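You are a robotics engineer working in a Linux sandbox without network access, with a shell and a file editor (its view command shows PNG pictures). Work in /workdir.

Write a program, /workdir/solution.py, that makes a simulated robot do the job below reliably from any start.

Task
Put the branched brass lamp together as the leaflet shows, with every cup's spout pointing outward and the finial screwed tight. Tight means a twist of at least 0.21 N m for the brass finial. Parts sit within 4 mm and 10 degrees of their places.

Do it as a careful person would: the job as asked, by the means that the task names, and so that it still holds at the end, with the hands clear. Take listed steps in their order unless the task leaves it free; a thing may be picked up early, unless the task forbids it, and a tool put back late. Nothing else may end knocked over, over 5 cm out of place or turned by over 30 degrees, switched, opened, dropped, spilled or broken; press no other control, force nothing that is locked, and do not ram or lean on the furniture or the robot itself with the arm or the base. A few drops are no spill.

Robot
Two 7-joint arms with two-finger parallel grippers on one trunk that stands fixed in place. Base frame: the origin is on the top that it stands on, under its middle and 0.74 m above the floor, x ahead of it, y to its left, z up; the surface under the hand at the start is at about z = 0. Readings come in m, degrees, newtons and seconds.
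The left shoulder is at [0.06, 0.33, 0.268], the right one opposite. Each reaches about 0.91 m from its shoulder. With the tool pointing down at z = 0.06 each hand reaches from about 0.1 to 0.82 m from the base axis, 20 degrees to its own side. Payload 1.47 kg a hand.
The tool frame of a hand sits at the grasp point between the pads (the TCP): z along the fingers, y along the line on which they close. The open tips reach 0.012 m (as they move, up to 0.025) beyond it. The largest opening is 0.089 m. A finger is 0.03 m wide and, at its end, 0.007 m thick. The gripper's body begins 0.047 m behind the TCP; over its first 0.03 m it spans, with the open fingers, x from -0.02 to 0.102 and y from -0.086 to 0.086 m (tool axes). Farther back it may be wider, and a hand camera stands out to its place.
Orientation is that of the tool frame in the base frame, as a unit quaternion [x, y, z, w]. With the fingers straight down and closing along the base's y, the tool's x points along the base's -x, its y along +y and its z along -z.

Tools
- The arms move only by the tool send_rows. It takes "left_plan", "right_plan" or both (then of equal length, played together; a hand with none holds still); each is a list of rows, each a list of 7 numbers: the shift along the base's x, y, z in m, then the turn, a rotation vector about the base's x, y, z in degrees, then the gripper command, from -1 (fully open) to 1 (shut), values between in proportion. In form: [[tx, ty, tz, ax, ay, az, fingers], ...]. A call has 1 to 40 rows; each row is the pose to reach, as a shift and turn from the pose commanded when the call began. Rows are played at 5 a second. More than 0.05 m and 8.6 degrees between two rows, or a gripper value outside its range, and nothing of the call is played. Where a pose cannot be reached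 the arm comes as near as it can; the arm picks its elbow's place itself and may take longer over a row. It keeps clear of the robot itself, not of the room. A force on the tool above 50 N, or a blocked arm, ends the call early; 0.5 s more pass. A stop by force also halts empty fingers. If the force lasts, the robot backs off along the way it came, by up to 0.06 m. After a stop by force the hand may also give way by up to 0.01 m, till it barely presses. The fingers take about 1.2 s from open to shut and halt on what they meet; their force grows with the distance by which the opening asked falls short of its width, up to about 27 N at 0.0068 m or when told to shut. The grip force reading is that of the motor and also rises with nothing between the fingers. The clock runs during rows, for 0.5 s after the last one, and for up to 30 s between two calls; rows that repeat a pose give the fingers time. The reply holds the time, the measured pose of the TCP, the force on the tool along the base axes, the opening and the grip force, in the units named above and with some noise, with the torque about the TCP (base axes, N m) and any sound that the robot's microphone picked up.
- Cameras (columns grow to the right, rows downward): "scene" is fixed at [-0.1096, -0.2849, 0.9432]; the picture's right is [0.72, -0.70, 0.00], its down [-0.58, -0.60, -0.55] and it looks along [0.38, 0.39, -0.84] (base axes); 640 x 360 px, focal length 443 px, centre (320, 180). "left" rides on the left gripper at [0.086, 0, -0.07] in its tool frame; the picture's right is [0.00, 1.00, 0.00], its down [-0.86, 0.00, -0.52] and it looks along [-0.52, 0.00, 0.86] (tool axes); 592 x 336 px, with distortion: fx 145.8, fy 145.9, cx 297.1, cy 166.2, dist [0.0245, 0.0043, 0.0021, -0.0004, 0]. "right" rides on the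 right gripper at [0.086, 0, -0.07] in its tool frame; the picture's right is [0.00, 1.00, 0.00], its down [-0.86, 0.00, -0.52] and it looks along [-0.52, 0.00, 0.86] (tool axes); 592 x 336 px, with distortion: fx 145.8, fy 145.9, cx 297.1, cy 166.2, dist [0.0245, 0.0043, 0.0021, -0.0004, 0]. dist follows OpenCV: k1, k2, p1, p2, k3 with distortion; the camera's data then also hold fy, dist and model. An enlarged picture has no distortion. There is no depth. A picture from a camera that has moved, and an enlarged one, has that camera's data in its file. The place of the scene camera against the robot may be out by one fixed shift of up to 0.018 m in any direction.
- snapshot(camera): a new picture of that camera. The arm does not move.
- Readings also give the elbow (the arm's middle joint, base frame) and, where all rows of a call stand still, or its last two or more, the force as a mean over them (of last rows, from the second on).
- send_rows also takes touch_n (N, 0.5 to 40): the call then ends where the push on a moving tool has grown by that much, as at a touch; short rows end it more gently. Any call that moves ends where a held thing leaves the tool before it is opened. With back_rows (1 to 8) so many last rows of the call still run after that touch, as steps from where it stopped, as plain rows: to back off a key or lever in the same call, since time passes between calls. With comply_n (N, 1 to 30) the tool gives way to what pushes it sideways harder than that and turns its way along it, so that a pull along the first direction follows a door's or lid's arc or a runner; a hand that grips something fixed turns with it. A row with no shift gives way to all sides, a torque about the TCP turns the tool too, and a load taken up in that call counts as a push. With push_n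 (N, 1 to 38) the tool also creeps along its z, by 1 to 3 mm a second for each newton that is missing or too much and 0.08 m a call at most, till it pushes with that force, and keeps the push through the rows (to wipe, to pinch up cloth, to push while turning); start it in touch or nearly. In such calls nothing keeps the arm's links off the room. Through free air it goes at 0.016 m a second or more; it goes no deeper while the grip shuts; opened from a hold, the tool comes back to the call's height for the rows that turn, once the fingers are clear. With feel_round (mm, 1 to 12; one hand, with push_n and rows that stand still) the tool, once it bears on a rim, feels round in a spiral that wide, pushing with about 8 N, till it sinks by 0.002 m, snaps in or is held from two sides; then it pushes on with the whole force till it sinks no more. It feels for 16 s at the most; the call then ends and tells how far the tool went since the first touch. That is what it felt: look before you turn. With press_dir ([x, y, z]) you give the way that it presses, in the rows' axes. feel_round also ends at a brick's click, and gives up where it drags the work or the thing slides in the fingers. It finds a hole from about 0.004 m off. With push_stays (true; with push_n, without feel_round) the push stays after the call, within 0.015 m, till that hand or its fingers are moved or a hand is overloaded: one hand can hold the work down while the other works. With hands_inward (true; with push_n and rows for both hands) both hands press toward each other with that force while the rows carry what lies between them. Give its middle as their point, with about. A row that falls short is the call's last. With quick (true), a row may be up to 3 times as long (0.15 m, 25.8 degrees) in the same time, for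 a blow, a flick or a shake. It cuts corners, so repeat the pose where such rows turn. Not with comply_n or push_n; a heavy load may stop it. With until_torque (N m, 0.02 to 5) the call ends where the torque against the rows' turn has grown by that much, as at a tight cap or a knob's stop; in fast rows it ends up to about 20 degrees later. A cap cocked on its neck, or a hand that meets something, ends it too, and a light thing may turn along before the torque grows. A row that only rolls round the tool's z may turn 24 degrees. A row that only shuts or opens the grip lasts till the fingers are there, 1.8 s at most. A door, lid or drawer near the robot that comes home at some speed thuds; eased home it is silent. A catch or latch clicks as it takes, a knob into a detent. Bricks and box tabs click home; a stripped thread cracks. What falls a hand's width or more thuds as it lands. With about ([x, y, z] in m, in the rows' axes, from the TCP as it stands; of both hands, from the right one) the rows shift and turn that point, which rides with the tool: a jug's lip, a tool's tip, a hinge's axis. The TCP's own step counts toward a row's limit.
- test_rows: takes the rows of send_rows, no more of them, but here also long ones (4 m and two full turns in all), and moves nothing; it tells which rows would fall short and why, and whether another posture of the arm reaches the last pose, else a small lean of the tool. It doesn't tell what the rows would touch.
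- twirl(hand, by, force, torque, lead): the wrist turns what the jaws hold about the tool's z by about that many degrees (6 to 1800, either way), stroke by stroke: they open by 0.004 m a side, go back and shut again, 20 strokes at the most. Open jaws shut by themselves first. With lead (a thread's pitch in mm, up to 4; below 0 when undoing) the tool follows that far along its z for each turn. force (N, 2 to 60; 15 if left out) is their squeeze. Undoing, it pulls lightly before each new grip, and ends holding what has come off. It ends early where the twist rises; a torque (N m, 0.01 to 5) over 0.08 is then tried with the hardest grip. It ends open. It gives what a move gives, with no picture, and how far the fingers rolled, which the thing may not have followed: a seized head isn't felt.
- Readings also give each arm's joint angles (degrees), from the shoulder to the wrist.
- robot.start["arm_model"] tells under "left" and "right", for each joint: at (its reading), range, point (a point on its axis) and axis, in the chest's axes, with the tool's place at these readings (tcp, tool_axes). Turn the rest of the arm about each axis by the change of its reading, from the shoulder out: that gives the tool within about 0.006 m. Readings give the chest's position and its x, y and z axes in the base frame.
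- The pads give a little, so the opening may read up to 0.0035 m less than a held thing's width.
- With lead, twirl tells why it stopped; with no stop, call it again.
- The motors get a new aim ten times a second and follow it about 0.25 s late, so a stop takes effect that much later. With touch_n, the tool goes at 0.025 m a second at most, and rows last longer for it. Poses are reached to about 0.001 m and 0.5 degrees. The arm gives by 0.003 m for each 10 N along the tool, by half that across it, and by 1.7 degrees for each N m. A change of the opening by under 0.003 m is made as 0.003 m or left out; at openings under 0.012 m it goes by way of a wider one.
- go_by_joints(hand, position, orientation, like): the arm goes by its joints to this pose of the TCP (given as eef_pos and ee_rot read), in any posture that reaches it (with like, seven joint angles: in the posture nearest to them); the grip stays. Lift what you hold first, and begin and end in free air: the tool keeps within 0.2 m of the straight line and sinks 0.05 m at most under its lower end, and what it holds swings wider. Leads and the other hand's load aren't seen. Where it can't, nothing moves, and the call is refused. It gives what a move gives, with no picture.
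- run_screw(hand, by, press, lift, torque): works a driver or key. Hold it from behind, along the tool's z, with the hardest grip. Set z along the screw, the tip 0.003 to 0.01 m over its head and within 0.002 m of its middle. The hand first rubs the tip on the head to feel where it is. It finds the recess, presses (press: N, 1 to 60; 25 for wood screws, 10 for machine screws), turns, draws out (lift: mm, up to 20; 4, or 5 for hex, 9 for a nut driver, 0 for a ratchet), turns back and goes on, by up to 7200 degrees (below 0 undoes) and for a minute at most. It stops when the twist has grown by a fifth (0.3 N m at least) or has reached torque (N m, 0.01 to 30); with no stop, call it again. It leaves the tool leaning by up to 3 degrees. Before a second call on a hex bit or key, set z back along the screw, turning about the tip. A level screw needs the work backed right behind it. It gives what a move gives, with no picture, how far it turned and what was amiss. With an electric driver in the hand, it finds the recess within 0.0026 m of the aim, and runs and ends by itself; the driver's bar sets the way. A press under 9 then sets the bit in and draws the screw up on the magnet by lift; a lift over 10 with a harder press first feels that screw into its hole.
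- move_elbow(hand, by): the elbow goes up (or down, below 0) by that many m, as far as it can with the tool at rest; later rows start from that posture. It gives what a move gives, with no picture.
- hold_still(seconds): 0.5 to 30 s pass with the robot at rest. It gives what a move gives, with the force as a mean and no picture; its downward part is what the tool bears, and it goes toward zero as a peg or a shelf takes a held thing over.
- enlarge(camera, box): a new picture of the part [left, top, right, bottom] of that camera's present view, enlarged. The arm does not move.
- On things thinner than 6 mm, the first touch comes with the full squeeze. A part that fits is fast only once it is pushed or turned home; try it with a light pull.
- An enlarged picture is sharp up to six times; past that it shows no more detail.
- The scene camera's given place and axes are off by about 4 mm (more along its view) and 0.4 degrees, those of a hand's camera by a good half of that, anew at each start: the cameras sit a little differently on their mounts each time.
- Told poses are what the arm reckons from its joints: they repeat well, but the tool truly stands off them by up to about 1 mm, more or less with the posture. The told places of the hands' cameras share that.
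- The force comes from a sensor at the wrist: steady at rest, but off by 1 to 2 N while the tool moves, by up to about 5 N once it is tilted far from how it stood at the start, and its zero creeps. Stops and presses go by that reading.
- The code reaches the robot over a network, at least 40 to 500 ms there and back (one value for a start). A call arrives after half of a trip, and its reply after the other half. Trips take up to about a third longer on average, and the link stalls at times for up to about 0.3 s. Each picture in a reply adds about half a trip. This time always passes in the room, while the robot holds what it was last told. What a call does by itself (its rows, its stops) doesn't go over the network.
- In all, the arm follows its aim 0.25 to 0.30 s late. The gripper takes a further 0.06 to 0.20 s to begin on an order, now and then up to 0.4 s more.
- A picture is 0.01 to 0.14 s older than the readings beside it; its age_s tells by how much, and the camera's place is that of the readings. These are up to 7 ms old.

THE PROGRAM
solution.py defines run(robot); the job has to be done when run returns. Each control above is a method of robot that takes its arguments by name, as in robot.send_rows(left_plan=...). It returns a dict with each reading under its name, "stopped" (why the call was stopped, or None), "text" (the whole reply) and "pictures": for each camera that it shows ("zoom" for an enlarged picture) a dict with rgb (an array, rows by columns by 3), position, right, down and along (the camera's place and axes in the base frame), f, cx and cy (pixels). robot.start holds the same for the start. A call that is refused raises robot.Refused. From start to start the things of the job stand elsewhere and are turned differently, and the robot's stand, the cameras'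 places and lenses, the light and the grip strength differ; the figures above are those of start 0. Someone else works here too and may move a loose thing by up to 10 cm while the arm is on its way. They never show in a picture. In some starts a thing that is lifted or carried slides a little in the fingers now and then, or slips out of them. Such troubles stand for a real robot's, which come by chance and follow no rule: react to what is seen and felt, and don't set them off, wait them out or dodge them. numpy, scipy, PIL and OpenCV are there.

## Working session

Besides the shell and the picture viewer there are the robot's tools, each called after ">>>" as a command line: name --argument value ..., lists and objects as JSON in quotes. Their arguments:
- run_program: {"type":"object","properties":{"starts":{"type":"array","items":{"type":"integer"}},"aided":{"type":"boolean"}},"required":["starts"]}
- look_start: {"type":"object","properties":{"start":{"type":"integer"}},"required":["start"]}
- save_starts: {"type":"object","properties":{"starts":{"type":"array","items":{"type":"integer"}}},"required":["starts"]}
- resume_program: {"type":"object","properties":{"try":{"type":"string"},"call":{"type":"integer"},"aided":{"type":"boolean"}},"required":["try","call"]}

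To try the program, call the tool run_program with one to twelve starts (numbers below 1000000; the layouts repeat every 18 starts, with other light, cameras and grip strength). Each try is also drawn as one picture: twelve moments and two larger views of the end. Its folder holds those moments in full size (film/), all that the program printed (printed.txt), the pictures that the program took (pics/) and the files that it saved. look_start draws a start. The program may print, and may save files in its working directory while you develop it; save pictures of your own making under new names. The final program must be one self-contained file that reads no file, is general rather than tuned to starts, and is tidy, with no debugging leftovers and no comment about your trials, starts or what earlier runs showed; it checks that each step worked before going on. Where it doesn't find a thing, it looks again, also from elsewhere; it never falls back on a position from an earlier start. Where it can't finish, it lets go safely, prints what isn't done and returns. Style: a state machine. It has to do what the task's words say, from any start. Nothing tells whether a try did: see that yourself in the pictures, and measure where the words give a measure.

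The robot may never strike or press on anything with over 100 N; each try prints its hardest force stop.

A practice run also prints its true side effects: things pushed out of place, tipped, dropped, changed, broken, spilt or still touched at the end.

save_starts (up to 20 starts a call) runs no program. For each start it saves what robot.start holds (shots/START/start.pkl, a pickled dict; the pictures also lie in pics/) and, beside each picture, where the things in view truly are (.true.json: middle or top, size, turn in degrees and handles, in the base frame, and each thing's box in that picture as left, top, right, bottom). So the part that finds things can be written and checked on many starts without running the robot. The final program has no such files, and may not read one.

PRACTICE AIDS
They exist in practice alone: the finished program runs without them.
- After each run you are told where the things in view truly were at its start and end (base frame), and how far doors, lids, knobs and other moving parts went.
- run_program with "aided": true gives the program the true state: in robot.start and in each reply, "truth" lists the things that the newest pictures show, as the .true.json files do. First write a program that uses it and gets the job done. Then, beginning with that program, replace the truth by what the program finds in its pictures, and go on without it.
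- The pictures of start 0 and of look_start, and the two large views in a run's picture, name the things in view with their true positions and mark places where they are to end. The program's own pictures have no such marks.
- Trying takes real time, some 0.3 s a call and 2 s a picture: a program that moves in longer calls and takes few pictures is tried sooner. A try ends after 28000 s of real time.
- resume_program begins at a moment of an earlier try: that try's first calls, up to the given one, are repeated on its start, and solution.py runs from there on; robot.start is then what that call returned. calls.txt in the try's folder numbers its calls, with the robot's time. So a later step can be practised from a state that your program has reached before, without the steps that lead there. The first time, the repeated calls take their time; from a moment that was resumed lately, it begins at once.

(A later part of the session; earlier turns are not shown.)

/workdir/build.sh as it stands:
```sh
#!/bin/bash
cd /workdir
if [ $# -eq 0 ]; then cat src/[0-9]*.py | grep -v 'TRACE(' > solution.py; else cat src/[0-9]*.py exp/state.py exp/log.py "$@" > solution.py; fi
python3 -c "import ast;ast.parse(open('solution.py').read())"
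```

```bash
cd /workdir; cat src/80*.py
```

```text
# ---------------------------------------------------------------- the job

HOVER = 0.06
TIGHT = 0.3
PATIENCE = 24


def around(thing, margin=0.01):
    """The corners of a box round a thing."""
    points = thing.kind.shape.points
    return thing.pose(corners(*np.c_[points.min(0) - margin, points.max(0) + margin]))


class Job:
    """The state machine: each state is a method that returns the next state, or None at the end.

    prepare -> survey -> choose -> pick -> carry -> thread or plug -> let_go or screw -> choose ... -> survey
    A part that cannot be fitted as it is held goes by set_down; every Trouble leads to recover.
    """

    def __init__(self, robot):
        self.arms = Arms(Link(robot))
        self.table = self.arms.table
        self.hand = self.arms.hands[0]
        self.thing = None
        self.stance = None
        self.tight = False
        self.inspected = False
        self.most_fitted = 0
        self.patience, self.troubles, self.surveys = PATIENCE, 0, 0

    @property
    def to_do(self):
        return lacking(LEAFLET_ORDER, self.table.lamp)

    def run(self, state):
        while state and self.patience > 0:
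            TRACE('state', self, state)
            try:
                state = state()
            except Trouble as trouble:
                print(f'{state.__name__}: {trouble}')
                self.troubles += 1
                self.patience -= 2
                state = self.recover
        self.finish()

    def take_on(self, thing):
        """Count a part as fitted; a lamp that has grown renews the patience."""
        self.table.lamp.append(thing)
        self.inspected = False
        if len(self.table.lamp) > self.most_fitted:
            self.most_fitted = len(self.table.lamp)
            self.patience, self.troubles, self.surveys = PATIENCE, 0, 0
            for hand in self.arms.hands:
                hand.failed = []

    # ------------------------------------------------------------ looking

    def prepare(self):
        """Lift both hands clear, take them to their sides and calibrate their cameras."""
        for hand in self.arms.hands:
            hand.glide(hand.pose.shifted(0.06 * UP))
            hand.glide(Pose([min(hand.pose.p[0], 0.5), hand.pose.p[1], 0.39], hand.pose.R))
        for hand in sorted(self.arms.hands, key=lambda hand: -hand.side * hand.pose.p[1]):
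            for y, azimuth in [(0.55, 165), (0.45, 120), (0.5, 0)]:
                self.arms.travel(hand, Pose([0.36, y * hand.side, 0.4], facing(azimuth * hand.side)))
                if hand.calibrate():
                    break
        return self.survey

    def survey(self):
        """Look over the whole table, make sure of what is known and find what is missing."""
        table = self.table
        zones = [self.arms.photograph(hand, self.surveys) for hand in (self.hand, self.arms.other(self.hand))]
        views = zones[0][0] + zones[1][0]
        self.surveys += 1
        self.patience -= 2
        if not table.of(LEAFLET):
            leaflet = find_leaflet([zone[0][-1] for zone in zones])
            table.things += [leaflet, Thing(WALL, leaflet.pose)]
        trays = [tray for zone in zones for tray in find_trays(*zone)]
        if len(trays) >= len(table.of(*TRAYS)):
            table.things = [thing for thing in table.things if thing.kind not in TRAYS] + trays
        for thing in table.loose(*LEAFLET_ORDER):
            if not table.refit(showing(views, thing), thing):
                table.forget(thing)
        if not table.follow_lamp(zones, views):
            print('survey: the foot of the lamp is not in sight')
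            return self.survey
        table.check_lamp(views)
        known = table.of(LEAFLET, FOOT, *LEAFLET_ORDER)
        table.things += find_parts(zones, lacking(LEAFLET_ORDER, known + [self.hand.held] * bool(self.hand.held)), known)
        for thing in table.loose(*LEAFLET_ORDER):
            table.ground(thing)
        self.inspected = True
        return self.carry if self.hand.held else self.choose

    # ------------------------------------------------------------ taking a part

    def in_lamp(self, hand, thing):
        """Like upright and lying: the places that a part may be put at, and how far the hand may lean on it."""
        return self.table.places(thing.kind), thing.kind.lean

    def upright(self, hand, thing):
        return self.table.spots(self.arms.space(hand, thing), thing, turn(EY, 6.5 * (thing.kind is ARM))), 60

    def lying(self, hand, thing):
        space = self.arms.space(hand, thing)
        rests = [turn(EY, -5.2) @ turn(EX, roll) for roll in (-90, 90)] if thing.kind is ARM else [turn(EY, -90)]
        places = [pose for R in rests for pose in self.table.spots(space, thing, R)]
        return open_to_slanted_grip(space, thing.kind, places), 180

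    def options(self, wanted):
        """What to take next and where to put it, best first; what is in the way of the wanted parts is moved."""
        wanted.sort(key=lambda thing: (thing is not self.thing) * np.linalg.norm(thing.middle - self.table.foot.middle))
        covered = [thing for thing in wanted if self.table.covered(thing)]
        aims = [self.in_lamp, self.upright, self.lying]
        yield from [(thing, aim) for aim in aims for thing in wanted if thing not in covered]
        yield from [(thing, aim) for thing in self.table.neighbours(wanted) for aim in aims[1:]]
        yield from [(thing, aim) for aim in aims for thing in covered]

    def choose(self):
        """Decide which part comes next, which hand takes it and how."""
        if not self.to_do:
            return self.reach_finial if not self.tight else self.survey if not self.inspected else None
        self.patience -= 1
        wanted = self.table.loose(self.to_do[0])
        if not wanted:
            print(f'choose: no {self.to_do[0].name} is in sight')
            return self.survey
        for thing, aim in self.options(wanted):
            bound, choice = np.inf, None
            for hand in sorted(self.arms.hands, key=lambda hand: -hand.side * thing.middle[1]):
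                extra = 0.3 * (hand is not self.hand) + 6 * max(-hand.side * thing.middle[1], 0)
                if extra < bound:
                    stance = plan_picking(self.arms.space(hand), self.arms.space(hand, thing), thing,
                                          *aim(hand, thing), bound - extra)
                    if stance:
                        bound, choice = stance.price + extra, (hand, thing, stance)
            if choice:
                self.hand, self.thing, self.stance = choice
                return self.pick
        raise Trouble(f'no way was found to take the {self.to_do[0].name}')

    def pick(self):
        """Make sure of the part from close by, grip it and lift it."""
        hand, thing, table = self.hand, self.thing, self.table
        kind, hold, lift = thing.kind, self.stance.hold, HOVER * way_up(self.stance.pose)
        grip = thing.pose.inv() * self.stance.pose
        hand.hold = hold
        hand.set_jaws(hold.width + JAW_ROOM)
        self.arms.send(hand, self.stance.pose.shifted(lift), self.stance.joints)
        view = hand.look(around(thing, 0.03))
        if not table.refit([view], thing):
            print(f'pick: the {kind.name} is not where it was')
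            hand.failed.append(self.stance.pose)
            table.forget(thing)
            return self.survey
        for other in table.loose(*TRAYS, *LEAFLET_ORDER):
            if other is not thing and np.linalg.norm(other.middle - thing.middle) < other.kind.shape.radius + 0.07:
                table.adjust([view], other)
        table.ground(thing)
        pose = thing.pose * grip
        if self.arms.space(hand).crowding(pose, self.stance.joints, hold.width + JAW_ROOM, 0.0002) == np.inf:
            return self.choose
        hand.glide(pose.shifted(0.75 * lift))
        if hand.feel(pose, 4) > 0.002:
            raise Trouble(f'the hand met something on its way to the {kind.name}')
        hand.set_jaws(0)
        if abs(hand.width - hold.width + 0.001) > 0.003:
            raise Trouble(f'the fingers missed the {kind.name}')
        grasp = hand.pose.inv() * thing.pose
        hand.held, hand.grasp = thing, grasp.shifted(-grasp(hold.point)[1] * EY)
        table.forget(thing)
        hand.glide(hand.pose.shifted(lift), 0.012)
        hand.regard(hand.look(around(Thing(kind, hand.load))))
        return self.carry

    def carry(self):
        """Take the held part over the lamp, if it is the next one and can be fitted as it is held."""
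        hand, kind = self.hand, self.hand.held.kind
        places = self.table.places(kind) if self.to_do[:1] == [kind] else []
        self.stance = plan_placing(self.arms.space(hand), hand.hold, hand.grasp, places, kind.lean + 6, least=0.0004)
        if not self.stance:
            return self.set_down
        lowest = (self.stance.pose * hand.grasp)(kind.shape.points)[:, 2].min()
        self.arms.send(hand, self.stance.pose.shifted((ROD_TOP + 0.025 - lowest) * UP), self.stance.joints)
        return self.thread if kind.seat else self.plug

    # ------------------------------------------------------------ fitting it

    def lose_lamp(self):
        print('the lamp is not where it was')
        self.hand.failed.append(self.stance.pose)
        return self.survey

    def thread(self):
        """Find the tip of the rod from two sides and lower the held part over it."""
        hand, kind, over = self.hand, self.hand.held.kind, self.hand.pose
        tip = Thing(ROD_TIP, self.table.foot.pose)
        views = []
        for side in (-1, 1):
            hand.glide(over.shifted(level(over.R @ [-0.03, 0.045 * side, 0])))
            views.append(hand.look(np.vstack([around(tip), around(Thing(kind, hand.load))]), 3))
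            hand.regard(views[-1])
        if kind is FINIAL and np.linalg.norm(hand.grasp(np.outer([0, 0.03], UP))[:, :2], axis=1).max() > 0.0018:
            return self.set_down
        result = self.table.measure(views, tip, spread([0.004, 0.004, 0.001], [0.1, 0.1, 0]), tries=100, slack=0)
        if result.found < 0.65:
            return self.lose_lamp()
        self.table.move_lamp(result.pose(ROD_TOP * UP))
        place = Pose(self.table.seats(kind)[0].p, turn(UP, hand.load.yaw))
        self.enter(place.shifted((ROD_TOP - kind.seat) * UP))
        if kind is FINIAL:
            self.thing.pose, hand.held = hand.load, None
            self.table.things.append(self.thing)
            self.take_on(self.thing)
            self.tight = False
            return self.screw
        self.seat(place)
        return self.let_go

    def plug(self):
        """Find the hole in the hub or the socket of the arm, and lower the held part into it."""
        hand, kind, table = self.hand, self.hand.held.kind, self.table
        place = self.stance.pose * hand.grasp
        support = min(table.fitted(HUB if kind is ARM else ARM), key=lambda part: np.linalg.norm(part.middle - place.p))
        seat = support.pose.inv() * place
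        view = hand.look(around(table.foot, 0.03))
        result = table.measure([view], table.foot, spread([0.003, 0.003, 0.0005], [0.1, 0.1, 0]))
        if result.found < 0.55:
            return self.lose_lamp()
        table.move_lamp(result.pose.p)
        views = []
        for height in (0.06, 0.028 if kind is ARM else 0.04):
            hand.glide(hand.bringing((support.pose * seat).shifted(height * UP)))
            views.append(hand.look(np.vstack([around(support), around(Thing(kind, hand.load))]), 3))
            hand.regard(views[-1])
            doubt = spread([0.0015, 0.0015, 0.001], [0.2, 0.2, 4] if kind is ARM else [2, 2, 3])
            result = table.measure(views, support, doubt)
            if result.found < 0.55:
                return self.lose_lamp()
            if kind is ARM:
                table.move_hub(result.pose)
            support.pose = result.pose
        place = support.pose * seat
        place = Pose(place.p, turn(UP, place.yaw))
        self.enter(place.shifted((0.015 if kind is ARM else 0.014) * UP))
        self.seat(place)
        return self.let_go

    def enter(self, mouth):
        """Lower the held part past the pose at which it meets its mate, and feel for the way in if it catches."""
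        hand = self.hand
        depth, enough = (0.006, 0.0015) if hand.held.kind is FINIAL else (0.008, 0.006)
        hand.glide(hand.bringing(mouth.shifted(0.012 * UP)))
        hand.glide(hand.bringing(mouth.shifted(0.004 * UP)))
        short = hand.feel(hand.bringing(mouth.shifted(-depth * UP)), 2.5, 0.002)
        TRACE('entry', self, mouth, short)
        if depth - short < enough:
            hand.follow([hand.pose] * 2, push_n=8, feel_round=3, press_dir=[0, 0, -1])
            TRACE('round', self, mouth, short)
            if hand.load.p[2] > mouth.p[2] - 0.001:
                raise Trouble(f'the {hand.held.kind.name} does not go in')

    def seat(self, place):
        """Lower the held part until it is borne, which has to be at its place."""
        hand, kind = self.hand, self.hand.held.kind
        for height, newtons, step in [(0.006, 8, 0.005), (-0.0015, 3, 0.002)]:
            goal = hand.pose.shifted((place.p[2] + height - hand.load.p[2]) * UP)
            if goal.p[2] < hand.pose.p[2] - 0.001 and hand.feel(goal, newtons, step) > 0.002:
                break
        TRACE('seated', self, place, 0)
        if hand.load.p[2] > place.p[2] + 0.0025:
            hand.regard(hand.look(around(Thing(kind, hand.load)), 3))
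        if hand.load.p[2] > place.p[2] + 0.0035:
            raise Trouble(f'the {kind.name} does not come to rest at its place')

    def leave(self):
        """Release the held part and back away; returns whether it is then seen where it was left."""
        hand, thing = self.hand, self.hand.held
        thing.pose = hand.load
        hand.release()
        self.table.things.append(thing)
        hand.glide(hand.pose.shifted(HOVER * way_up(hand.pose)), 0.012)
        if self.table.refit([hand.look(around(thing), 3)], thing):
            return True
        print(f'the {thing.kind.name} is not where it was put')
        self.table.forget(thing)
        return False

    def let_go(self):
        """Release the fitted part and see that it sits right; if not, it will be gripped anew."""
        if not self.leave():
            return self.survey
        if self.table.sits_right(self.thing.kind, self.thing.pose):
            self.take_on(self.thing)
        else:
            print(f'let_go: the {self.thing.kind.name} sits askew')
        return self.choose

    def screw(self):
        """Turn the finial down its thread, until it is at its seat and a new grip turns it no further."""
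        hand, finial = self.hand, self.table.fitted(FINIAL)[0]
        self.patience -= 1
        firm, turned = hand.twirl(1080, TIGHT)
        finial.pose = Pose([*finial.pose.p[:2], hand.load.p[2]])
        if not self.table.refit([hand.look(around(finial), 3)], finial):
            raise Trouble('the finial is not seen on the rod')
        if firm and turned < 15 and finial.pose.p[2] < FINIAL.seat + 0.003:
            self.tight = True
            hand.glide(hand.pose.shifted(0.075 * UP), 0.012)
            return self.choose
        if firm and turned < 15:
            print('screw: the finial binds above its seat')
            hand.twirl(-360, 2 * TIGHT)
        elif abs(finial.pose.p[2] - hand.load.p[2]) > 0.003:
            hand.glide(hand.pose.shifted((finial.pose.p[2] - hand.load.p[2]) * UP))
        return self.screw

    def reach_finial(self):
        """Bring the open fingers round a finial that is on the rod but not yet tight."""
        hand, finial = self.hand, self.table.fitted(FINIAL)[0]
        hand.hold = FINIAL.holds[0]
        hand.grasp = Grip(hand.hold, 0, 1, 0, 0).pose.inv()
        hand.set_jaws(hand.hold.width + JAW_ROOM)
        self.arms.send(hand, hand.bringing(Pose(finial.pose.p + 0.07 * UP)))
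        if not self.table.refit([hand.look(around(finial), 3)], finial):
            raise Trouble('the finial is not seen on the rod')
        if hand.feel(hand.bringing(Pose(finial.pose.p)), 4) > 0.002:
            raise Trouble('the hand met something on its way to the finial')
        return self.screw

    # ------------------------------------------------------------ other ways out

    def set_down(self):
        """Put the held part on a free spot, from where it can be gripped anew."""
        hand, thing = self.hand, self.hand.held
        thing.pose, space = hand.load, self.arms.space(hand)
        for aim in (self.upright, self.lying, lambda *_: (self.table.spots(space, thing, thing.pose.R), 180)):
            self.stance = plan_placing(space, hand.hold, hand.grasp, aim(hand, thing)[0], 180, least=0.0004)
            if self.stance:
                break
        else:
            raise Trouble(f'there is no free spot for the {thing.kind.name}')
        place = self.stance.pose * hand.grasp
        self.arms.send(hand, self.stance.pose.shifted(0.05 * UP), self.stance.joints)
        if hand.find_load():
            hand.glide(hand.bringing(place.shifted(0.01 * UP)))
        hand.feel(hand.bringing(place.shifted(-0.004 * UP)), 1.5, 0.002)
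        return self.choose if self.leave() else self.survey

    def get_clear(self):
        """Let things settle, open the fingers unless they hold a part, and back away gently."""
        hand = self.hand
        hand.link('hold_still', seconds=1)
        if hand.empty:
            hand.held = None
        if not hand.held and hand.hold:
            hand.set_jaws(max(hand.width, hand.hold.width) + JAW_ROOM)
        if hand.pose.p[2] < 0.33:
            hand.feel(hand.pose.shifted(HOVER * way_up(hand.pose)), 10)

    def recover(self):
        """Get clear after a trouble and try again, each time going further back."""
        hand = self.hand
        if self.stance:
            hand.failed.append(self.stance.pose)
        self.get_clear()
        if not hand.held:
            return self.survey
        if not hand.find_load():
            return self.set_down
        return [self.set_down, self.carry, self.survey][self.troubles % 3]

    def finish(self):
        """Put down what is still held, take the hands clear and tell what is not done."""
        try:
            if self.patience <= 0:
                self.get_clear()
            if self.hand.held:
                self.set_down()
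            for hand in (self.hand, self.arms.other(self.hand)):
                self.arms.park(hand)
        except Trouble as trouble:
            print(f'finish: {trouble}')
        undone = [f'{self.to_do.count(kind)} x {kind.name} not fitted' for kind in dict.fromkeys(self.to_do)]
        undone += ['finial not screwed tight'] * (not self.tight)
        print('Not done: ' + ', '.join(undone) if undone else 'The lamp is put together and its finial is tight.')


def run(robot):
    job = Job(robot)
    job.run(job.prepare)
```

```bash
cd /workdir; cp -r src src_017; ./build.sh exp/e0.py; cat exp/log.py; cat t25.py; cat t26.py; cat t22.py
```

```text
import builtins, pickle, time
np.set_printoptions(precision=4, suppress=True, linewidth=200)
_LOG = open('log.txt', 'w')
_VIEWS, _LINK, _STATES, _CALLS = [], [], [], [0]
STOP = lambda job, state: False
def log(*a): builtins.print(('%6.1f #%d' % (_LINK[0].readings['time'], _CALLS[0])) if _LINK else '', *a, file=_LOG, flush=True)
def print(*a): log('PRINT', *a); builtins.print(*a)
def mm(v): return np.round(np.asarray(v) * 1e3, 1)
def rv(R): return np.round(Rotation.from_matrix(R).as_rotvec(degrees=True), 1)
_call = Link.__call__; _LAST = ['left']
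def _logged_call(self, control, **k):
    if not _LINK: _LINK.append(self)
    _CALLS[0] += 1
    r = _call(self, control, **k)
    h = k.get('hand') or ('left' if 'left_plan' in k else 'right' if 'right_plan' in k else _LAST[0]); _LAST[0] = h
    if r.get('stopped') or 'push_n' in k or control in ('twirl', 'hold_still') or 'sound' in r:
        log('   call', control, {a: b for a, b in k.items() if 'plan' not in a and a not in ('like', 'position', 'orientation')}, mm(r[h + '_eef_pos']), 'F', r[h + '_ft_force'], 'M', r[h + '_moment'], 'w', r[h + '_width'],
            '|', (r.get('stopped') or '').replace('the force on the tool changed by as much as was asked', 'TOUCH').split('; the commanded')[0].replace('stopped in ', '').replace(' (left hand)', '').replace(' (right hand)', ''),
            {a: b for a, b in r.items() if not a.startswith(('left', 'right', 'chest', 'stopped')) and a not in ('text', 'stopped', 'time', 'pictures', 'truth')} or '')
    return r
Link.__call__ = _logged_call
_look = Hand.look
def _logged_look(self, points, *a, **k):
    v = _look(self, points, *a, **k)
    n = len(_VIEWS); v.number = n
    cv2.imwrite('v%03d.png' % n, v.rgb[:, :, ::-1])
    _VIEWS.append(dict(f=v.f, centre=v.centre, tool=(v.tool.p, v.tool.R), mount=(self.mount.p, self.mount.R), hand=self.name, width=self.width,
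                       held=self.held and (self.held.kind.name, _P(self.grasp)), fits=[],
                       time=self.link.readings['time'], truth=self.link.readings.get('truth'), joints=self.joints))
    return v
Hand.look = _logged_look
class _Stop(Exception): pass
_CPU = [time.process_time()]
def TRACE(what, *a):
    if what == 'state':
        job, state = a
        if not _STATES: pickle.dump({k: v for k, v in job.hand.link.readings.items()}, open('start.pkl', 'wb'))
        _STATES.append((_CALLS[0], dump_state(job, state.__name__)))
        pickle.dump(_STATES, open('states.pkl', 'wb')); pickle.dump(_VIEWS, open('views.pkl', 'wb'))
        extra = ''
        if state.__name__ in ('pick', 'thread', 'plug') and job.stance:
            s = job.stance; extra = 'price %.1f lean %.0f az %.0f q %s' % (s.price, np.degrees(np.arcsin(-s.pose.R[2, 0])), s.pose.yaw, np.round(s.joints))
        if state.__name__ == 'pick': extra += ' at %s tilt %.0f hold %d' % (mm(job.thing.middle), job.thing.pose.tilt, job.thing.kind.holds.index(s.hold))
        log('STATE', state.__name__, job.hand.name, job.thing and job.thing.kind.name, len(job.table.lamp), 'cpu %.1f' % (time.process_time() - _CPU[0]), extra); _CPU[0] = time.process_time()
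        if STOP(job, state.__name__): raise _Stop
    elif what == 'measure':
        thing, views, r = a
        for v in views: _VIEWS[v.number]['fits'].append((_NAMES[thing.kind], _P(r.pose)))
        m = thing.kind.shape.middle
        log('   fit', thing.kind.name, [v.number for v in views], 'found %.2f n %d' % (r.found, r.count), mm(r.pose(m)), 'moved', mm(r.pose(m) - thing.pose(m)), rv(r.pose.R @ thing.pose.R.T))
    elif what == 'regard':
        h, v, r = a
        _VIEWS[v.number]['fits'].append((h.held.kind.name, _P(r.pose)))
        g = v.tool.inv() * r.pose; k = h.held.kind
        log('   regard', k.name, v.number, 'found %.2f n %d' % (r.found, r.count), 'grip', mm(g(h.hold.point)), 'moved', mm(g(h.hold.point) - h.grasp(h.hold.point)), rv(g.R @ h.grasp.R.T), 'w', mm(h.width))
    elif what == 'find':
        best = max(a[1], default=(0, ''))
        if best[0] > 0.6: log('   find %.2f' % a[0], best, mm(a[2].middle), 'tilt %.0f yaw %.0f' % (a[2].pose.tilt, a[2].pose.yaw))
    elif what in ('entry', 'round', 'seated'):
        job, place, short = a; h = job.hand
        log('  ', what, 'off', mm(h.load.p - place.p), rv(h.load.R @ place.R.T), 'short', mm(short), 'F', h.read('ft_force'), 'M', h.read('moment'))
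    else: log('  ', what, *a)
_run = run
RESUME = None
def run(robot):
    try:
        if RESUME:
            import base64
            calls, start, state = pickle.loads(base64.b64decode(RESUME))
            class R:
                def __getattr__(self, k): return getattr(robot, k)
            r = R(); r.start = {**start, **{k: v for k, v in robot.start.items() if k != 'pictures'}}
            _CALLS[0] = calls
            job = Job(r); job.run(load_state(job, state))
        else: _run(robot)
    except _Stop: pass
    finally: pickle.dump(_VIEWS, open('views.pkl', 'wb'))
from dev import *
from scipy.optimize import minimize
from collections import Counter
LAY=[('016',0),('011',1),('011',2),('011',3),('011',4),('016',5),('011',6),('016',7),('011',8),('013',9),('013',10),('016',11),('016',12),('013',13),('013',14),('016',15)]
def first(run,s):
    st=pickle.load(open(rundir(run,s)+'/states.pkl','rb'))
    job,_=offline(run,s,[i for i,(c,d) in enumerate(st) if d['state']=='choose'][0])
    for t in job.table.loose(*LEAFLET_ORDER): job.table.ground(t)
    return job
def com(k):
    c=k.shape.points[k.shape.faces]; v=np.linalg.det(c); return (c.sum(1)/4*v[:,None]).sum(0)/v.sum()
FINE={}
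def fine(k):
    if k not in FINE: FINE[k]=k.shape.cloud(.0012 if k in LEAFLET_ORDER else .002)
    return FINE[k]
def field(T,without):
    H=np.zeros((500,900))
    for t in T.things:
        if t is without or t.kind in (WALL,): continue
        p=t.pose(fine(t.kind)); p=p[p[:,2]<.08]; c=np.round((p[:,:2]-[-.1,-.9])/.002).astype(int); ok=np.all((c>=0)&(c<H.shape),1)
        np.maximum.at(H,tuple(c[ok].T),p[ok,2])
    return cv2.morphologyEx(H,cv2.MORPH_CLOSE,np.ones((3,3),np.uint8))
def settle(H,k,xy,R):
    P=fine(k)-com(k)
    def z(R):
        q=P@R.T; c=np.round((q[:,:2]+xy-[-.1,-.9])/.002).astype(int); return (H[c[:,0],c[:,1]]-q[:,2]).max()
    cur=z(R)
    for step in (2,1,.4):
        for _ in range(90):
            tr=[turn(towards(a),step)@R for a in range(0,360,20)]; zs=[z(r) for r in tr]
            if min(zs)>cur-2e-5*step: break
            cur=min(zs); R=tr[int(np.argmin(zs))]
    return Pose(np.r_[xy,cur]-R@com(k),R)
def desc(s): return 'p%.1f lean %3.0f az %4.0f q %s'%(s.price,np.degrees(np.arcsin(-s.pose.R[2,0])),s.pose.yaw,np.round(s.joints).astype(int))
def fit_next(job,rng,log):
    T=job.table; n0=len(T.lamp); moves=0
    while len(T.lamp)==n0 and moves<7:
        t0=time.time()
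        try: job.choose()
        except Trouble as e: log.append('  NO WAY'); return -1
        h,t,st=job.hand,job.thing,job.stance; k=t.kind; g=st.pose.inv()*t.pose; T.things.remove(t); hold=st.hold; t1=time.time()
        pl=k is job.to_do[0] and plan_placing(job.arms.space(h),hold,g,T.places(k),k.lean+6,least=.0004); where='lamp'; was=(mm(t.middle).astype(int),round(t.pose.tilt),round(t.pose.yaw))
        if not pl:
            for aim in (job.upright,job.lying):
                pl=plan_placing(job.arms.space(h),hold,g,aim(h,t)[0],180,least=.0004); where=aim.__name__
                if pl: break
            moves+=1
        if not pl: log.append('  NO PLACE'); return -2
        t.pose=pl.pose*g; T.things.append(t); job.patience=24
        if where=='lamp': T.lamp.append(t)
        else:
            t.pose=settle(field(T,t),k,t.pose(com(k))[:2],t.pose.R); t.pose=t.pose.turned(turn(rng.normal(size=3),1),t.middle).shifted(rng.normal(size=3)*.0006); T.ground(t)
        log.append(' '.join(str(x) for x in ('  %-10s %-5s %4.1fs'%(k.name,h.name,t1-t0),*was,desc(st),'h%d'%k.holds.index(hold),mm(g(hold.point)),'->',where,mm(t.middle).astype(int) if where!='lamp' else '',desc(pl))))
    return moves if len(T.lamp)>n0 else -3
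def stage(job,kind,rng):
    T=job.table; idx=[i for i,k in enumerate(LEAFLET_ORDER) if k is kind]; n=rng.choice(idx)
    for k in LEAFLET_ORDER[:n]:
        ts=T.loose(k); t=ts[rng.integers(len(ts))] if ts else Thing(k,Pose())
        if not ts: T.things.append(t)
        pl=T.places(k); t.pose=pl[rng.integers(len(pl))]; T.lamp.append(t)
    ts=T.loose(kind); t=ts[rng.integers(len(ts))]
    for o in ts:
        if o is not t: T.things.remove(o)
    return t
def case(kind,seed):
    rng=np.random.default_rng(seed); job=first(*LAY[rng.integers(len(LAY))]); T=job.table
    if not T.loose(kind): return None,None
    t=stage(job,kind,rng); H=field(T,t)
    while True:
        if kind is ARM:
            tray=T.of(*TRAYS)[rng.integers(2)]; side=np.sign(tray.pose.p[1]); xy=tray.pose(np.array([rng.uniform(-.2,.2),side*rng.uniform(-.17,.2),0]))[:2]
            R=turn(UP,rng.uniform(0,360))@turn(EX,rng.choice([0,0,90,-90,90,-90,180]))
        else:
            xy=t.middle[:2]+rng.normal(size=2)*.025; R=Rotation.random(random_state=int(rng.integers(1e6))).as_matrix()
        t.pose=settle(H,kind,xy,R)
        others=[o for o in T.things if o is not t and o.kind not in TRAYS]
        if cKDTree(np.vstack([o.points for o in others])).query(t.points)[0].min()>.003 and t.points[:,2].max()<.075 and (t.points[:,2]-T.floor(t.points)).min()<.004: break
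    t.pose=t.pose.turned(turn(rng.normal(size=3),1),t.middle).shifted(rng.normal(size=3)*.0008); T.ground(t)
    return job,rng
if __name__=='__main__':
    kind=KINDS[sys.argv[1]]; C=Counter()
    for seed in eval(sys.argv[2]):
        job,rng=case(kind,seed)
        if not job: continue
        t=job.table.loose(kind)[0]; head=('seed',seed,mm(t.middle).astype(int),'tilt',round(t.pose.tilt),'yaw',round(t.pose.yaw)); log=[]
        r=fit_next(job,rng,log); C[r]+=1
        if r<0 or r>2 or len(sys.argv)>3: print(*head,'->',r); print('\n'.join(log),flush=True)
    print(kind.name,sorted(C.items()))
from t25 import *
from t22 import why
ims=[]
def plan(job,t):
    im=np.zeros((400,400,3),np.uint8)
    P=np.vstack([np.c_[o.pose(fine(o.kind)),np.full(len(fine(o.kind)),o is t)] for o in job.table.things if np.linalg.norm(level(o.middle-t.middle))<.3 and o.kind is not WALL]); P=P[P[:,2]<.2]; P=P[np.argsort(P[:,2])]
    for x,y,z,me in P:
        u,v=int(200-(y-t.middle[1])*2000),int(200-(x-t.middle[0])*2000); g=int(min(255,50+z*5000))
        if 0<=u<400 and 0<=v<400: cv2.circle(im,(u,v),2 if me else 3,(0,g,g) if me else (g,g,g),-1)
    return im
for seed in eval(sys.argv[2]):
    job,rng=case(KINDS[sys.argv[1]],seed); t=job.table.loose(KINDS[sys.argv[1]])[0]
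    print(seed,mm(t.middle),round(t.pose.tilt),'spout up',round(t.pose.R[2,0],2)); why(job,t); ims.append(plan(job,t)); cv2.putText(ims[-1],str(seed),(5,20),0,.7,(0,0,255),2)
while len(ims)%4: ims.append(ims[0]*0)
cv2.imwrite('m0.png',np.vstack([np.hstack(ims[i:i+4]) for i in range(0,len(ims),4)]))
from dev import *
from collections import Counter
def why(job,t):
    for hand in job.arms.hands:
        sp=job.arms.space(hand); G=grips(t.kind); C=Counter(); ex={}
        for st in stances(hand,[t.pose*g.pose for g in G],np.array([g.price for g in G])):
            g=G[st.number]; h=t.kind.holds.index(g.hold)
            if not only_pads_touch(t.kind,g): C[h,'pads']+=1; continue
            w=g.hold.width+JAW_ROOM
            f,b=next(sp.hand_gaps(st.pose,w))
            r='fingers' if f<.0012 else 'body' if b<.0032 else 'arm' if sp.arm_gap(st.joints)<.0048 else 'wayup' if sp.crowding(st.pose,st.joints,w)==np.inf else 'OK'
            C[h,r]+=1
            if r=='OK': ex.setdefault(h,[]).append((float(round(st.price+sp.crowding(st.pose,st.joints,w),1)),g.family[1:],round(g.lean),np.round(st.joints)))
        print(' ',hand.name,sorted(C.items()))
        for h in ex: print('     ',h,*sorted(ex[h],key=lambda e:e[0])[:1])
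if __name__=='__main__':
  for run,s in [('016',11),('016',12),('016',0)]:
    job,state=offline(run,s,-1); T=job.table
    for t in T.loose(job.to_do[0]):
        print(s,t.kind.name,mm(t.middle)); why(job,t)
        low=t.points[:,2].min(); fl=job.arms.space(job.hand).floor(t.middle)
        if low<fl: t.pose=t.pose.shifted((fl-low)*UP); print(' lifted',mm(fl-low)); why(job,t)
  print(job.hand.chain.low,job.hand.chain.high)
```

>>> run_program --starts '[1,2,3,4,6,8]'

```text
start 1: the program ran to its end; ended at 1444 s after 911 calls; force stops 0; side effects: none; picture: runs/017_start1/film.png
truly, at the start (base frame, m): brass lamp foot middle [0.295, -0.07, 0.118], turned -55.0 degrees; thick brass stem middle [0.435, 0.12, 0.029], turned -90.0 degrees; brass hub middle [0.438, 0.215, 0.014], turned -90.0 degrees; slim brass stem middle [0.438, 0.305, 0.034], turned -90.0 degrees; wide brass ring middle [0.33, 0.112, 0.011], turned -90.0 degrees; brass oil dish middle [0.398, -0.293, 0.016], turned -86.0 degrees; small brass bead middle [0.422, -0.397, 0.012], turned -86.0 degrees; lamp arm middle [0.525, -0.427, 0.018], turned 147.0 degrees; oil cup middle [0.24, -0.35, 0.02], turned 4.0 degrees; lamp arm middle [0.268, -0.519, 0.021], turned 149.0 degrees; oil cup middle [0.235, -0.277, 0.02], turned 4.0 degrees; lamp arm middle [0.382, -0.56, 0.018], turned -125.0 degrees; oil cup middle [0.304, -0.31, 0.02], turned 4.0 degrees; lamp arm middle [0.225, 0.364, 0.027], turned -112.0 degrees; oil cup middle [0.26, 0.185, 0.02], turned 0.0 degrees; lamp arm middle [0.531, 0.291, 0.018], turned 151.0 degrees
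truly, at the end (base frame, m): brass lamp foot middle [0.295, -0.07, 0.118], turned -55.0 degrees; thick brass stem middle [0.295, -0.071, 0.065], turned 3.0 degrees; brass hub middle [0.295, -0.071, 0.1], turned 30.0 degrees; slim brass stem middle [0.296, -0.071, 0.14], turned -136.0 degrees; wide brass ring middle [0.296, -0.071, 0.177], turned -150.0 degrees; brass oil dish middle [0.295, -0.07, 0.196], turned -66.0 degrees; small brass bead middle [0.296, -0.07, 0.216], turned 152.0 degrees; lamp arm middle [0.295, -0.008, 0.116], turned 90.0 degrees; oil cup middle [0.205, -0.019, 0.139], turned 151.0 degrees; lamp arm middle [0.241, -0.102, 0.116], turned -150.0 degrees; oil cup middle [0.385, -0.123, 0.139], turned -29.0 degrees; lamp arm middle [0.241, -0.039, 0.116], turned 150.0 degrees; oil cup middle [0.295, 0.033, 0.139], turned 90.0 degrees; lamp arm middle [0.295, -0.133, 0.116], turned -90.0 degrees; oil cup middle [0.205, -0.122, 0.139], turned -150.0 degrees; lamp arm middle [0.349, -0.04, 0.116], turned 30.0 degrees
carry: the bead slipped
The lamp is put together and its finial is tight.

start 2: the program ran to its end; ended at 1166 s after 805 calls; force stops 0; side effects: none; picture: runs/017_start2/film.png
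truly, at the start (base frame, m): brass lamp foot middle [0.31, 0.11, 0.118], turned -76.0 degrees; thick brass stem middle [0.435, 0.27, 0.029], turned -90.0 degrees; brass hub middle [0.438, 0.365, 0.014], turned -90.0 degrees; slim brass stem middle [0.438, 0.455, 0.034], turned -90.0 degrees; wide brass ring middle [0.33, 0.262, 0.011], turned -90.0 degrees; brass oil dish middle [0.422, -0.15, 0.016], turned -90.0 degrees; small brass bead middle [0.438, -0.255, 0.012], turned -90.0 degrees; lamp arm middle [0.238, -0.336, 0.014], turned -25.0 degrees; oil cup middle [0.26, -0.195, 0.02], turned 0.0 degrees; lamp arm middle [0.298, -0.042, 0.018], turned -22.0 degrees; oil cup middle [0.26, -0.122, 0.02], turned 0.0 degrees; lamp arm middle [0.369, -0.337, 0.022], turned -127.0 degrees; oil cup middle [0.327, -0.16, 0.02], turned 0.0 degrees; lamp arm middle [0.187, 0.491, 0.019], turned -174.0 degrees; oil cup middle [0.26, 0.335, 0.02], turned 0.0 degrees; lamp arm middle [0.362, 0.416, 0.026], turned 59.0 degrees
truly, at the end (base frame, m): brass lamp foot middle [0.31, 0.11, 0.118], turned -76.0 degrees; thick brass stem middle [0.31, 0.109, 0.065], turned 1.0 degrees; brass hub middle [0.311, 0.11, 0.1], turned -77.0 degrees; slim brass stem middle [0.311, 0.11, 0.14], turned -93.0 degrees; wide brass ring middle [0.31, 0.11, 0.177], turned -174.0 degrees; brass oil dish middle [0.31, 0.109, 0.196], turned -52.0 degrees; small brass bead middle [0.311, 0.11, 0.216], turned -91.0 degrees; lamp arm middle [0.251, 0.128, 0.116], turned 163.0 degrees; oil cup middle [0.235, 0.039, 0.139], turned -138.0 degrees; lamp arm middle [0.371, 0.092, 0.116], turned -17.0 degrees; oil cup middle [0.212, 0.14, 0.139], turned 163.0 degrees; lamp arm middle [0.266, 0.067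, 0.116], turned -137.0 degrees; oil cup middle [0.287, 0.211, 0.139], turned 104.0 degrees; lamp arm middle [0.296, 0.171, 0.116], turned 103.0 degrees; oil cup middle [0.386, 0.181, 0.139], turned 45.0 degrees; lamp arm middle [0.356, 0.153, 0.116], turned 43.0 degrees
The lamp is put together and its finial is tight.

start 3: the program ran to its end; ended at 1635 s after 1360 calls; force stops 0; side effects: none; picture: runs/017_start3/film.png
truly, at the start (base frame, m): brass lamp foot middle [0.328, -0.012, 0.118], turned -83.0 degrees; thick brass stem middle [0.442, 0.158, 0.029], turned -88.0 degrees; brass hub middle [0.442, 0.253, 0.014], turned -88.0 degrees; slim brass stem middle [0.439, 0.343, 0.034], turned -88.0 degrees; wide brass ring middle [0.338, 0.147, 0.011], turned -88.0 degrees; brass oil dish middle [0.381, -0.231, 0.016], turned -83.0 degrees; small brass bead middle [0.409, -0.333, 0.012], turned -83.0 degrees; lamp arm middle [0.366, -0.506, 0.009], turned -19.0 degrees; oil cup middle [0.226, -0.295, 0.02], turned 7.0 degrees; lamp arm middle [0.292, -0.39, 0.034], turned -83.0 degrees; oil cup middle [0.217, -0.223, 0.02], turned 7.0 degrees; lamp arm middle [0.51, -0.408, 0.018], turned -141.0 degrees; oil cup middle [0.288, -0.252, 0.02], turned 7.0 degrees; lamp arm middle [0.506, 0.426, 0.018], turned -165.0 degrees; oil cup middle [0.266, 0.217, 0.02], turned 2.0 degrees; lamp arm middle [0.189, 0.356, 0.019], turned -166.0 degrees
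truly, at the end (base frame, m): brass lamp foot middle [0.328, -0.012, 0.118], turned -83.0 degrees; thick brass stem middle [0.327, -0.012, 0.065], turned 2.0 degrees; brass hub middle [0.327, -0.012, 0.1], turned 31.0 degrees; slim brass stem middle [0.327, -0.012, 0.14], turned -61.0 degrees; wide brass ring middle [0.338, 0.147, 0.011], turned -88.0 degrees; brass oil dish middle [0.381, -0.231, 0.016], turned -83.0 degrees; small brass bead middle [0.409, -0.333, 0.012], turned -83.0 degrees; lamp arm middle [0.273, 0.018, 0.116], turned 151.0 degrees; oil cup middle [0.237, 0.038, 0.139], turned 153.0 degrees; lamp arm middle [0.382, -0.043, 0.116], turned -29.0 degrees; oil cup middle [0.238, -0.065, 0.139], turned -149.0 degrees; lamp arm middle [0.381, 0.019, 0.116], turned 31.0 degrees; oil cup middle [0.325, 0.091, 0.139], turned 91.0 degrees; lamp arm middle [0.326, 0.05, 0.116], turned 91.0 degrees; oil cup middle [0.328, -0.116, 0.139], turned -90.0 degrees; lamp arm middle [0.273, -0.044, 0.116], turned -149.0 degrees
pick: the slim stem is not where it was
thread: the slim stem does not come to rest at its place
let_go: the cup sits askew
pick: the cup slipped
carry: go_by_joints was refused: it found no way there; nothing moved
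carry: the cup slipped
choose: no way was found to take the cup
choose: no way was found to take the cup
the cup is not where it was put
the cup is not where it was put
let_go: the cup sits askew
Not done: 1 x cup not fitted, 1 x ring not fitted, 1 x dish not fitted, 1 x bead not fitted, 1 x finial not fitted, finial not screwed tight

start 4: the program ran to its end; ended at 1779 s after 1111 calls; force stops 0; side effects: none; picture: runs/017_start4/film.png
truly, at the start (base frame, m): brass lamp foot middle [0.309, 0.018, 0.118], turned -90.0 degrees; thick brass stem middle [0.366, 0.202, 0.029], turned -96.0 degrees; brass hub middle [0.38, 0.296, 0.014], turned -96.0 degrees; slim brass stem middle [0.39, 0.385, 0.034], turned -96.0 degrees; wide brass ring middle [0.261, 0.206, 0.011], turned -96.0 degrees; brass oil dish middle [0.36, -0.173, 0.016], turned -93.0 degrees; small brass bead middle [0.371, -0.279, 0.012], turned -93.0 degrees; lamp arm middle [0.175, -0.307, 0.032], turned -67.0 degrees; oil cup middle [0.196, -0.209, 0.02], turned -3.0 degrees; lamp arm middle [0.246, -0.314, 0.034], turned -93.0 degrees; oil cup middle [0.2, -0.136, 0.02], turned -3.0 degrees; lamp arm middle [0.431, -0.415, 0.018], turned 14.0 degrees; oil cup middle [0.265, -0.178, 0.02], turned -3.0 degrees; lamp arm middle [0.216, 0.387, 0.034], turned 84.0 degrees; oil cup middle [0.2, 0.286, 0.02], turned -6.0 degrees; lamp arm middle [0.361, 0.401, 0.013], turned 63.0 degrees
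truly, at the end (base frame, m): brass lamp foot middle [0.309, 0.018, 0.118], turned -90.0 degrees; thick brass stem middle [0.309, 0.017, 0.065], turned -22.0 degrees; brass hub middle [0.309, 0.018, 0.1], turned -31.0 degrees; slim brass stem middle [0.31, 0.018, 0.14], turned -75.0 degrees; wide brass ring middle [0.309, 0.017, 0.177], turned -141.0 degrees; brass oil dish middle [0.31, 0.018, 0.196], turned -36.0 degrees; small brass bead middle [0.31, 0.018, 0.216], turned -109.0 degrees; lamp arm middle [0.308, -0.045, 0.116], turned -91.0 degrees; oil cup middle [0.311, 0.122, 0.139], turned 89.0 degrees; lamp arm middle [0.363, -0.014, 0.116], turned -31.0 degrees; oil cup middle [0.4, 0.068, 0.139], turned 31.0 degrees; lamp arm middle [0.31, 0.08, 0.116], turned 89.0 degrees; oil cup middle [0.398, -0.036, 0.139], turned -30.0 degrees; lamp arm middle [0.364, 0.048, 0.116], turned 29.0 degrees; oil cup middle [0.22, 0.071, 0.139], turned 149.0 degrees; lamp arm middle [0.255, -0.012, 0.116], turned -151.0 degrees
pick: the slim stem slipped
set_down: the left arm was stopped: stopped in row 3 (left hand): the arm was blocked; the commanded pose is now the measured one
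carry: go_by_joints was refused: it found no way there; nothing moved
carry: go_by_joints was refused: it found no way there; nothing moved
The lamp is put together and its finial is tight.

start 6: the program ran to its end; ended at 1443 s after 1053 calls; force stops 0; side effects: none; picture: runs/017_start6/film.png
truly, at the start (base frame, m): brass lamp foot middle [0.28, 0.015, 0.118], turned -106.0 degrees; thick brass stem middle [0.386, 0.218, 0.029], turned -90.0 degrees; brass hub middle [0.389, 0.313, 0.014], turned -90.0 degrees; slim brass stem middle [0.389, 0.403, 0.034], turned -90.0 degrees; wide brass ring middle [0.281, 0.21, 0.011], turned -90.0 degrees; brass oil dish middle [0.372, -0.196, 0.016], turned -88.0 degrees; small brass bead middle [0.392, -0.3, 0.012], turned -88.0 degrees; lamp arm middle [0.129, -0.19, 0.018], turned -95.0 degrees; oil cup middle [0.212, -0.247, 0.02], turned 2.0 degrees; lamp arm middle [0.485, -0.373, 0.018], turned -79.0 degrees; oil cup middle [0.209, -0.174, 0.02], turned 2.0 degrees; lamp arm middle [0.207, -0.434, 0.022], turned -47.0 degrees; oil cup middle [0.278, -0.209, 0.02], turned 2.0 degrees; lamp arm middle [0.174, 0.473, 0.018], turned 11.0 degrees; oil cup middle [0.212, 0.283, 0.02], turned 0.0 degrees; lamp arm middle [0.466, 0.448, 0.018], turned -106.0 degrees
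truly, at the end (base frame, m): brass lamp foot middle [0.28, 0.015, 0.118], turned -106.0 degrees; thick brass stem middle [0.28, 0.015, 0.065], turned -15.0 degrees; brass hub middle [0.281, 0.015, 0.1], turned -91.0 degrees; slim brass stem middle [0.281, 0.015, 0.14], turned -89.0 degrees; wide brass ring middle [0.281, 0.015, 0.177], turned -154.0 degrees; brass oil dish middle [0.28, 0.015, 0.196], turned -68.0 degrees; small brass bead middle [0.281, 0.015, 0.216], turned -10.0 degrees; lamp arm middle [0.282, 0.077, 0.116], turned 89.0 degrees; oil cup middle [0.19, -0.036, 0.139], turned -153.0 degrees; lamp arm middle [0.335, 0.045, 0.116], turned 29.0 degrees; oil cup middle [0.37, -0.038, 0.139], turned -30.0 degrees; lamp arm middle [0.227, 0.047, 0.116], turned 149.0 degrees; oil cup middle [0.283, 0.119, 0.139], turned 88.0 degrees; lamp arm middle [0.334, -0.017, 0.116], turned -31.0 degrees; oil cup middle [0.191, 0.068, 0.139], turned 148.0 degrees; lamp arm middle [0.227, -0.016, 0.116], turned -151.0 degrees
choose: no arm is in sight
pick: the fingers missed the bead
The lamp is put together and its finial is tight.

start 8: the program ran to its end; ended at 1450 s after 1026 calls; force stops 0; side effects: none; picture: runs/017_start8/film.png
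truly, at the start (base frame, m): brass lamp foot middle [0.362, 0.072, 0.118], turned -85.0 degrees; thick brass stem middle [0.435, 0.27, 0.029], turned -90.0 degrees; brass hub middle [0.438, 0.365, 0.014], turned -90.0 degrees; slim brass stem middle [0.438, 0.455, 0.034], turned -90.0 degrees; wide brass ring middle [0.33, 0.262, 0.011], turned -90.0 degrees; brass oil dish middle [0.426, -0.144, 0.016], turned -87.0 degrees; small brass bead middle [0.447, -0.248, 0.012], turned -87.0 degrees; lamp arm middle [0.258, -0.357, 0.021], turned 117.0 degrees; oil cup middle [0.267, -0.197, 0.02], turned 3.0 degrees; lamp arm middle [0.327, -0.303, 0.025], turned 105.0 degrees; oil cup middle [0.264, -0.124, 0.02], turned 3.0 degrees; lamp arm middle [0.54, -0.334, 0.018], turned -34.0 degrees; oil cup middle [0.332, -0.159, 0.02], turned 3.0 degrees; lamp arm middle [0.28, 0.477, 0.018], turned 68.0 degrees; oil cup middle [0.26, 0.335, 0.02], turned 0.0 degrees; lamp arm middle [0.505, 0.452, 0.018], turned 107.0 degrees
truly, at the end (base frame, m): brass lamp foot middle [0.362, 0.072, 0.118], turned -85.0 degrees; thick brass stem middle [0.362, 0.072, 0.065], turned 6.0 degrees; brass hub middle [0.362, 0.073, 0.1], turned -164.0 degrees; slim brass stem middle [0.362, 0.073, 0.14], turned -95.0 degrees; wide brass ring middle [0.33, 0.262, 0.011], turned -90.0 degrees; brass oil dish middle [0.58, -0.307, 0.012], turned -126.0 degrees; small brass bead middle [0.447, -0.248, 0.012], turned -87.0 degrees; lamp arm middle [0.317, 0.116, 0.116], turned 136.0 degrees; oil cup middle [0.288, 0.145, 0.139], turned 135.0 degrees; lamp arm middle [0.377, 0.133, 0.116], turned 76.0 degrees; oil cup middle [0.436, 0.0, 0.139], turned -43.0 degrees; lamp arm middle [0.347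, 0.012, 0.116], turned -104.0 degrees; oil cup middle [0.338, -0.153, 0.02], turned -47.0 degrees; lamp arm middle [0.406, 0.029, 0.116], turned -44.0 degrees; oil cup middle [0.387, 0.173, 0.139], turned 78.0 degrees; lamp arm middle [0.422, 0.09, 0.116], turned 16.0 degrees
pick: the cup slipped
choose: no way was found to take the cup
choose: no way was found to take the cup
choose: no way was found to take the cup
choose: no way was found to take the cup
choose: no way was found to take the cup
Not done: 1 x cup not fitted, 1 x ring not fitted, 1 x dish not fitted, 1 x bead not fitted, 1 x finial not fitted, finial not screwed tight
```

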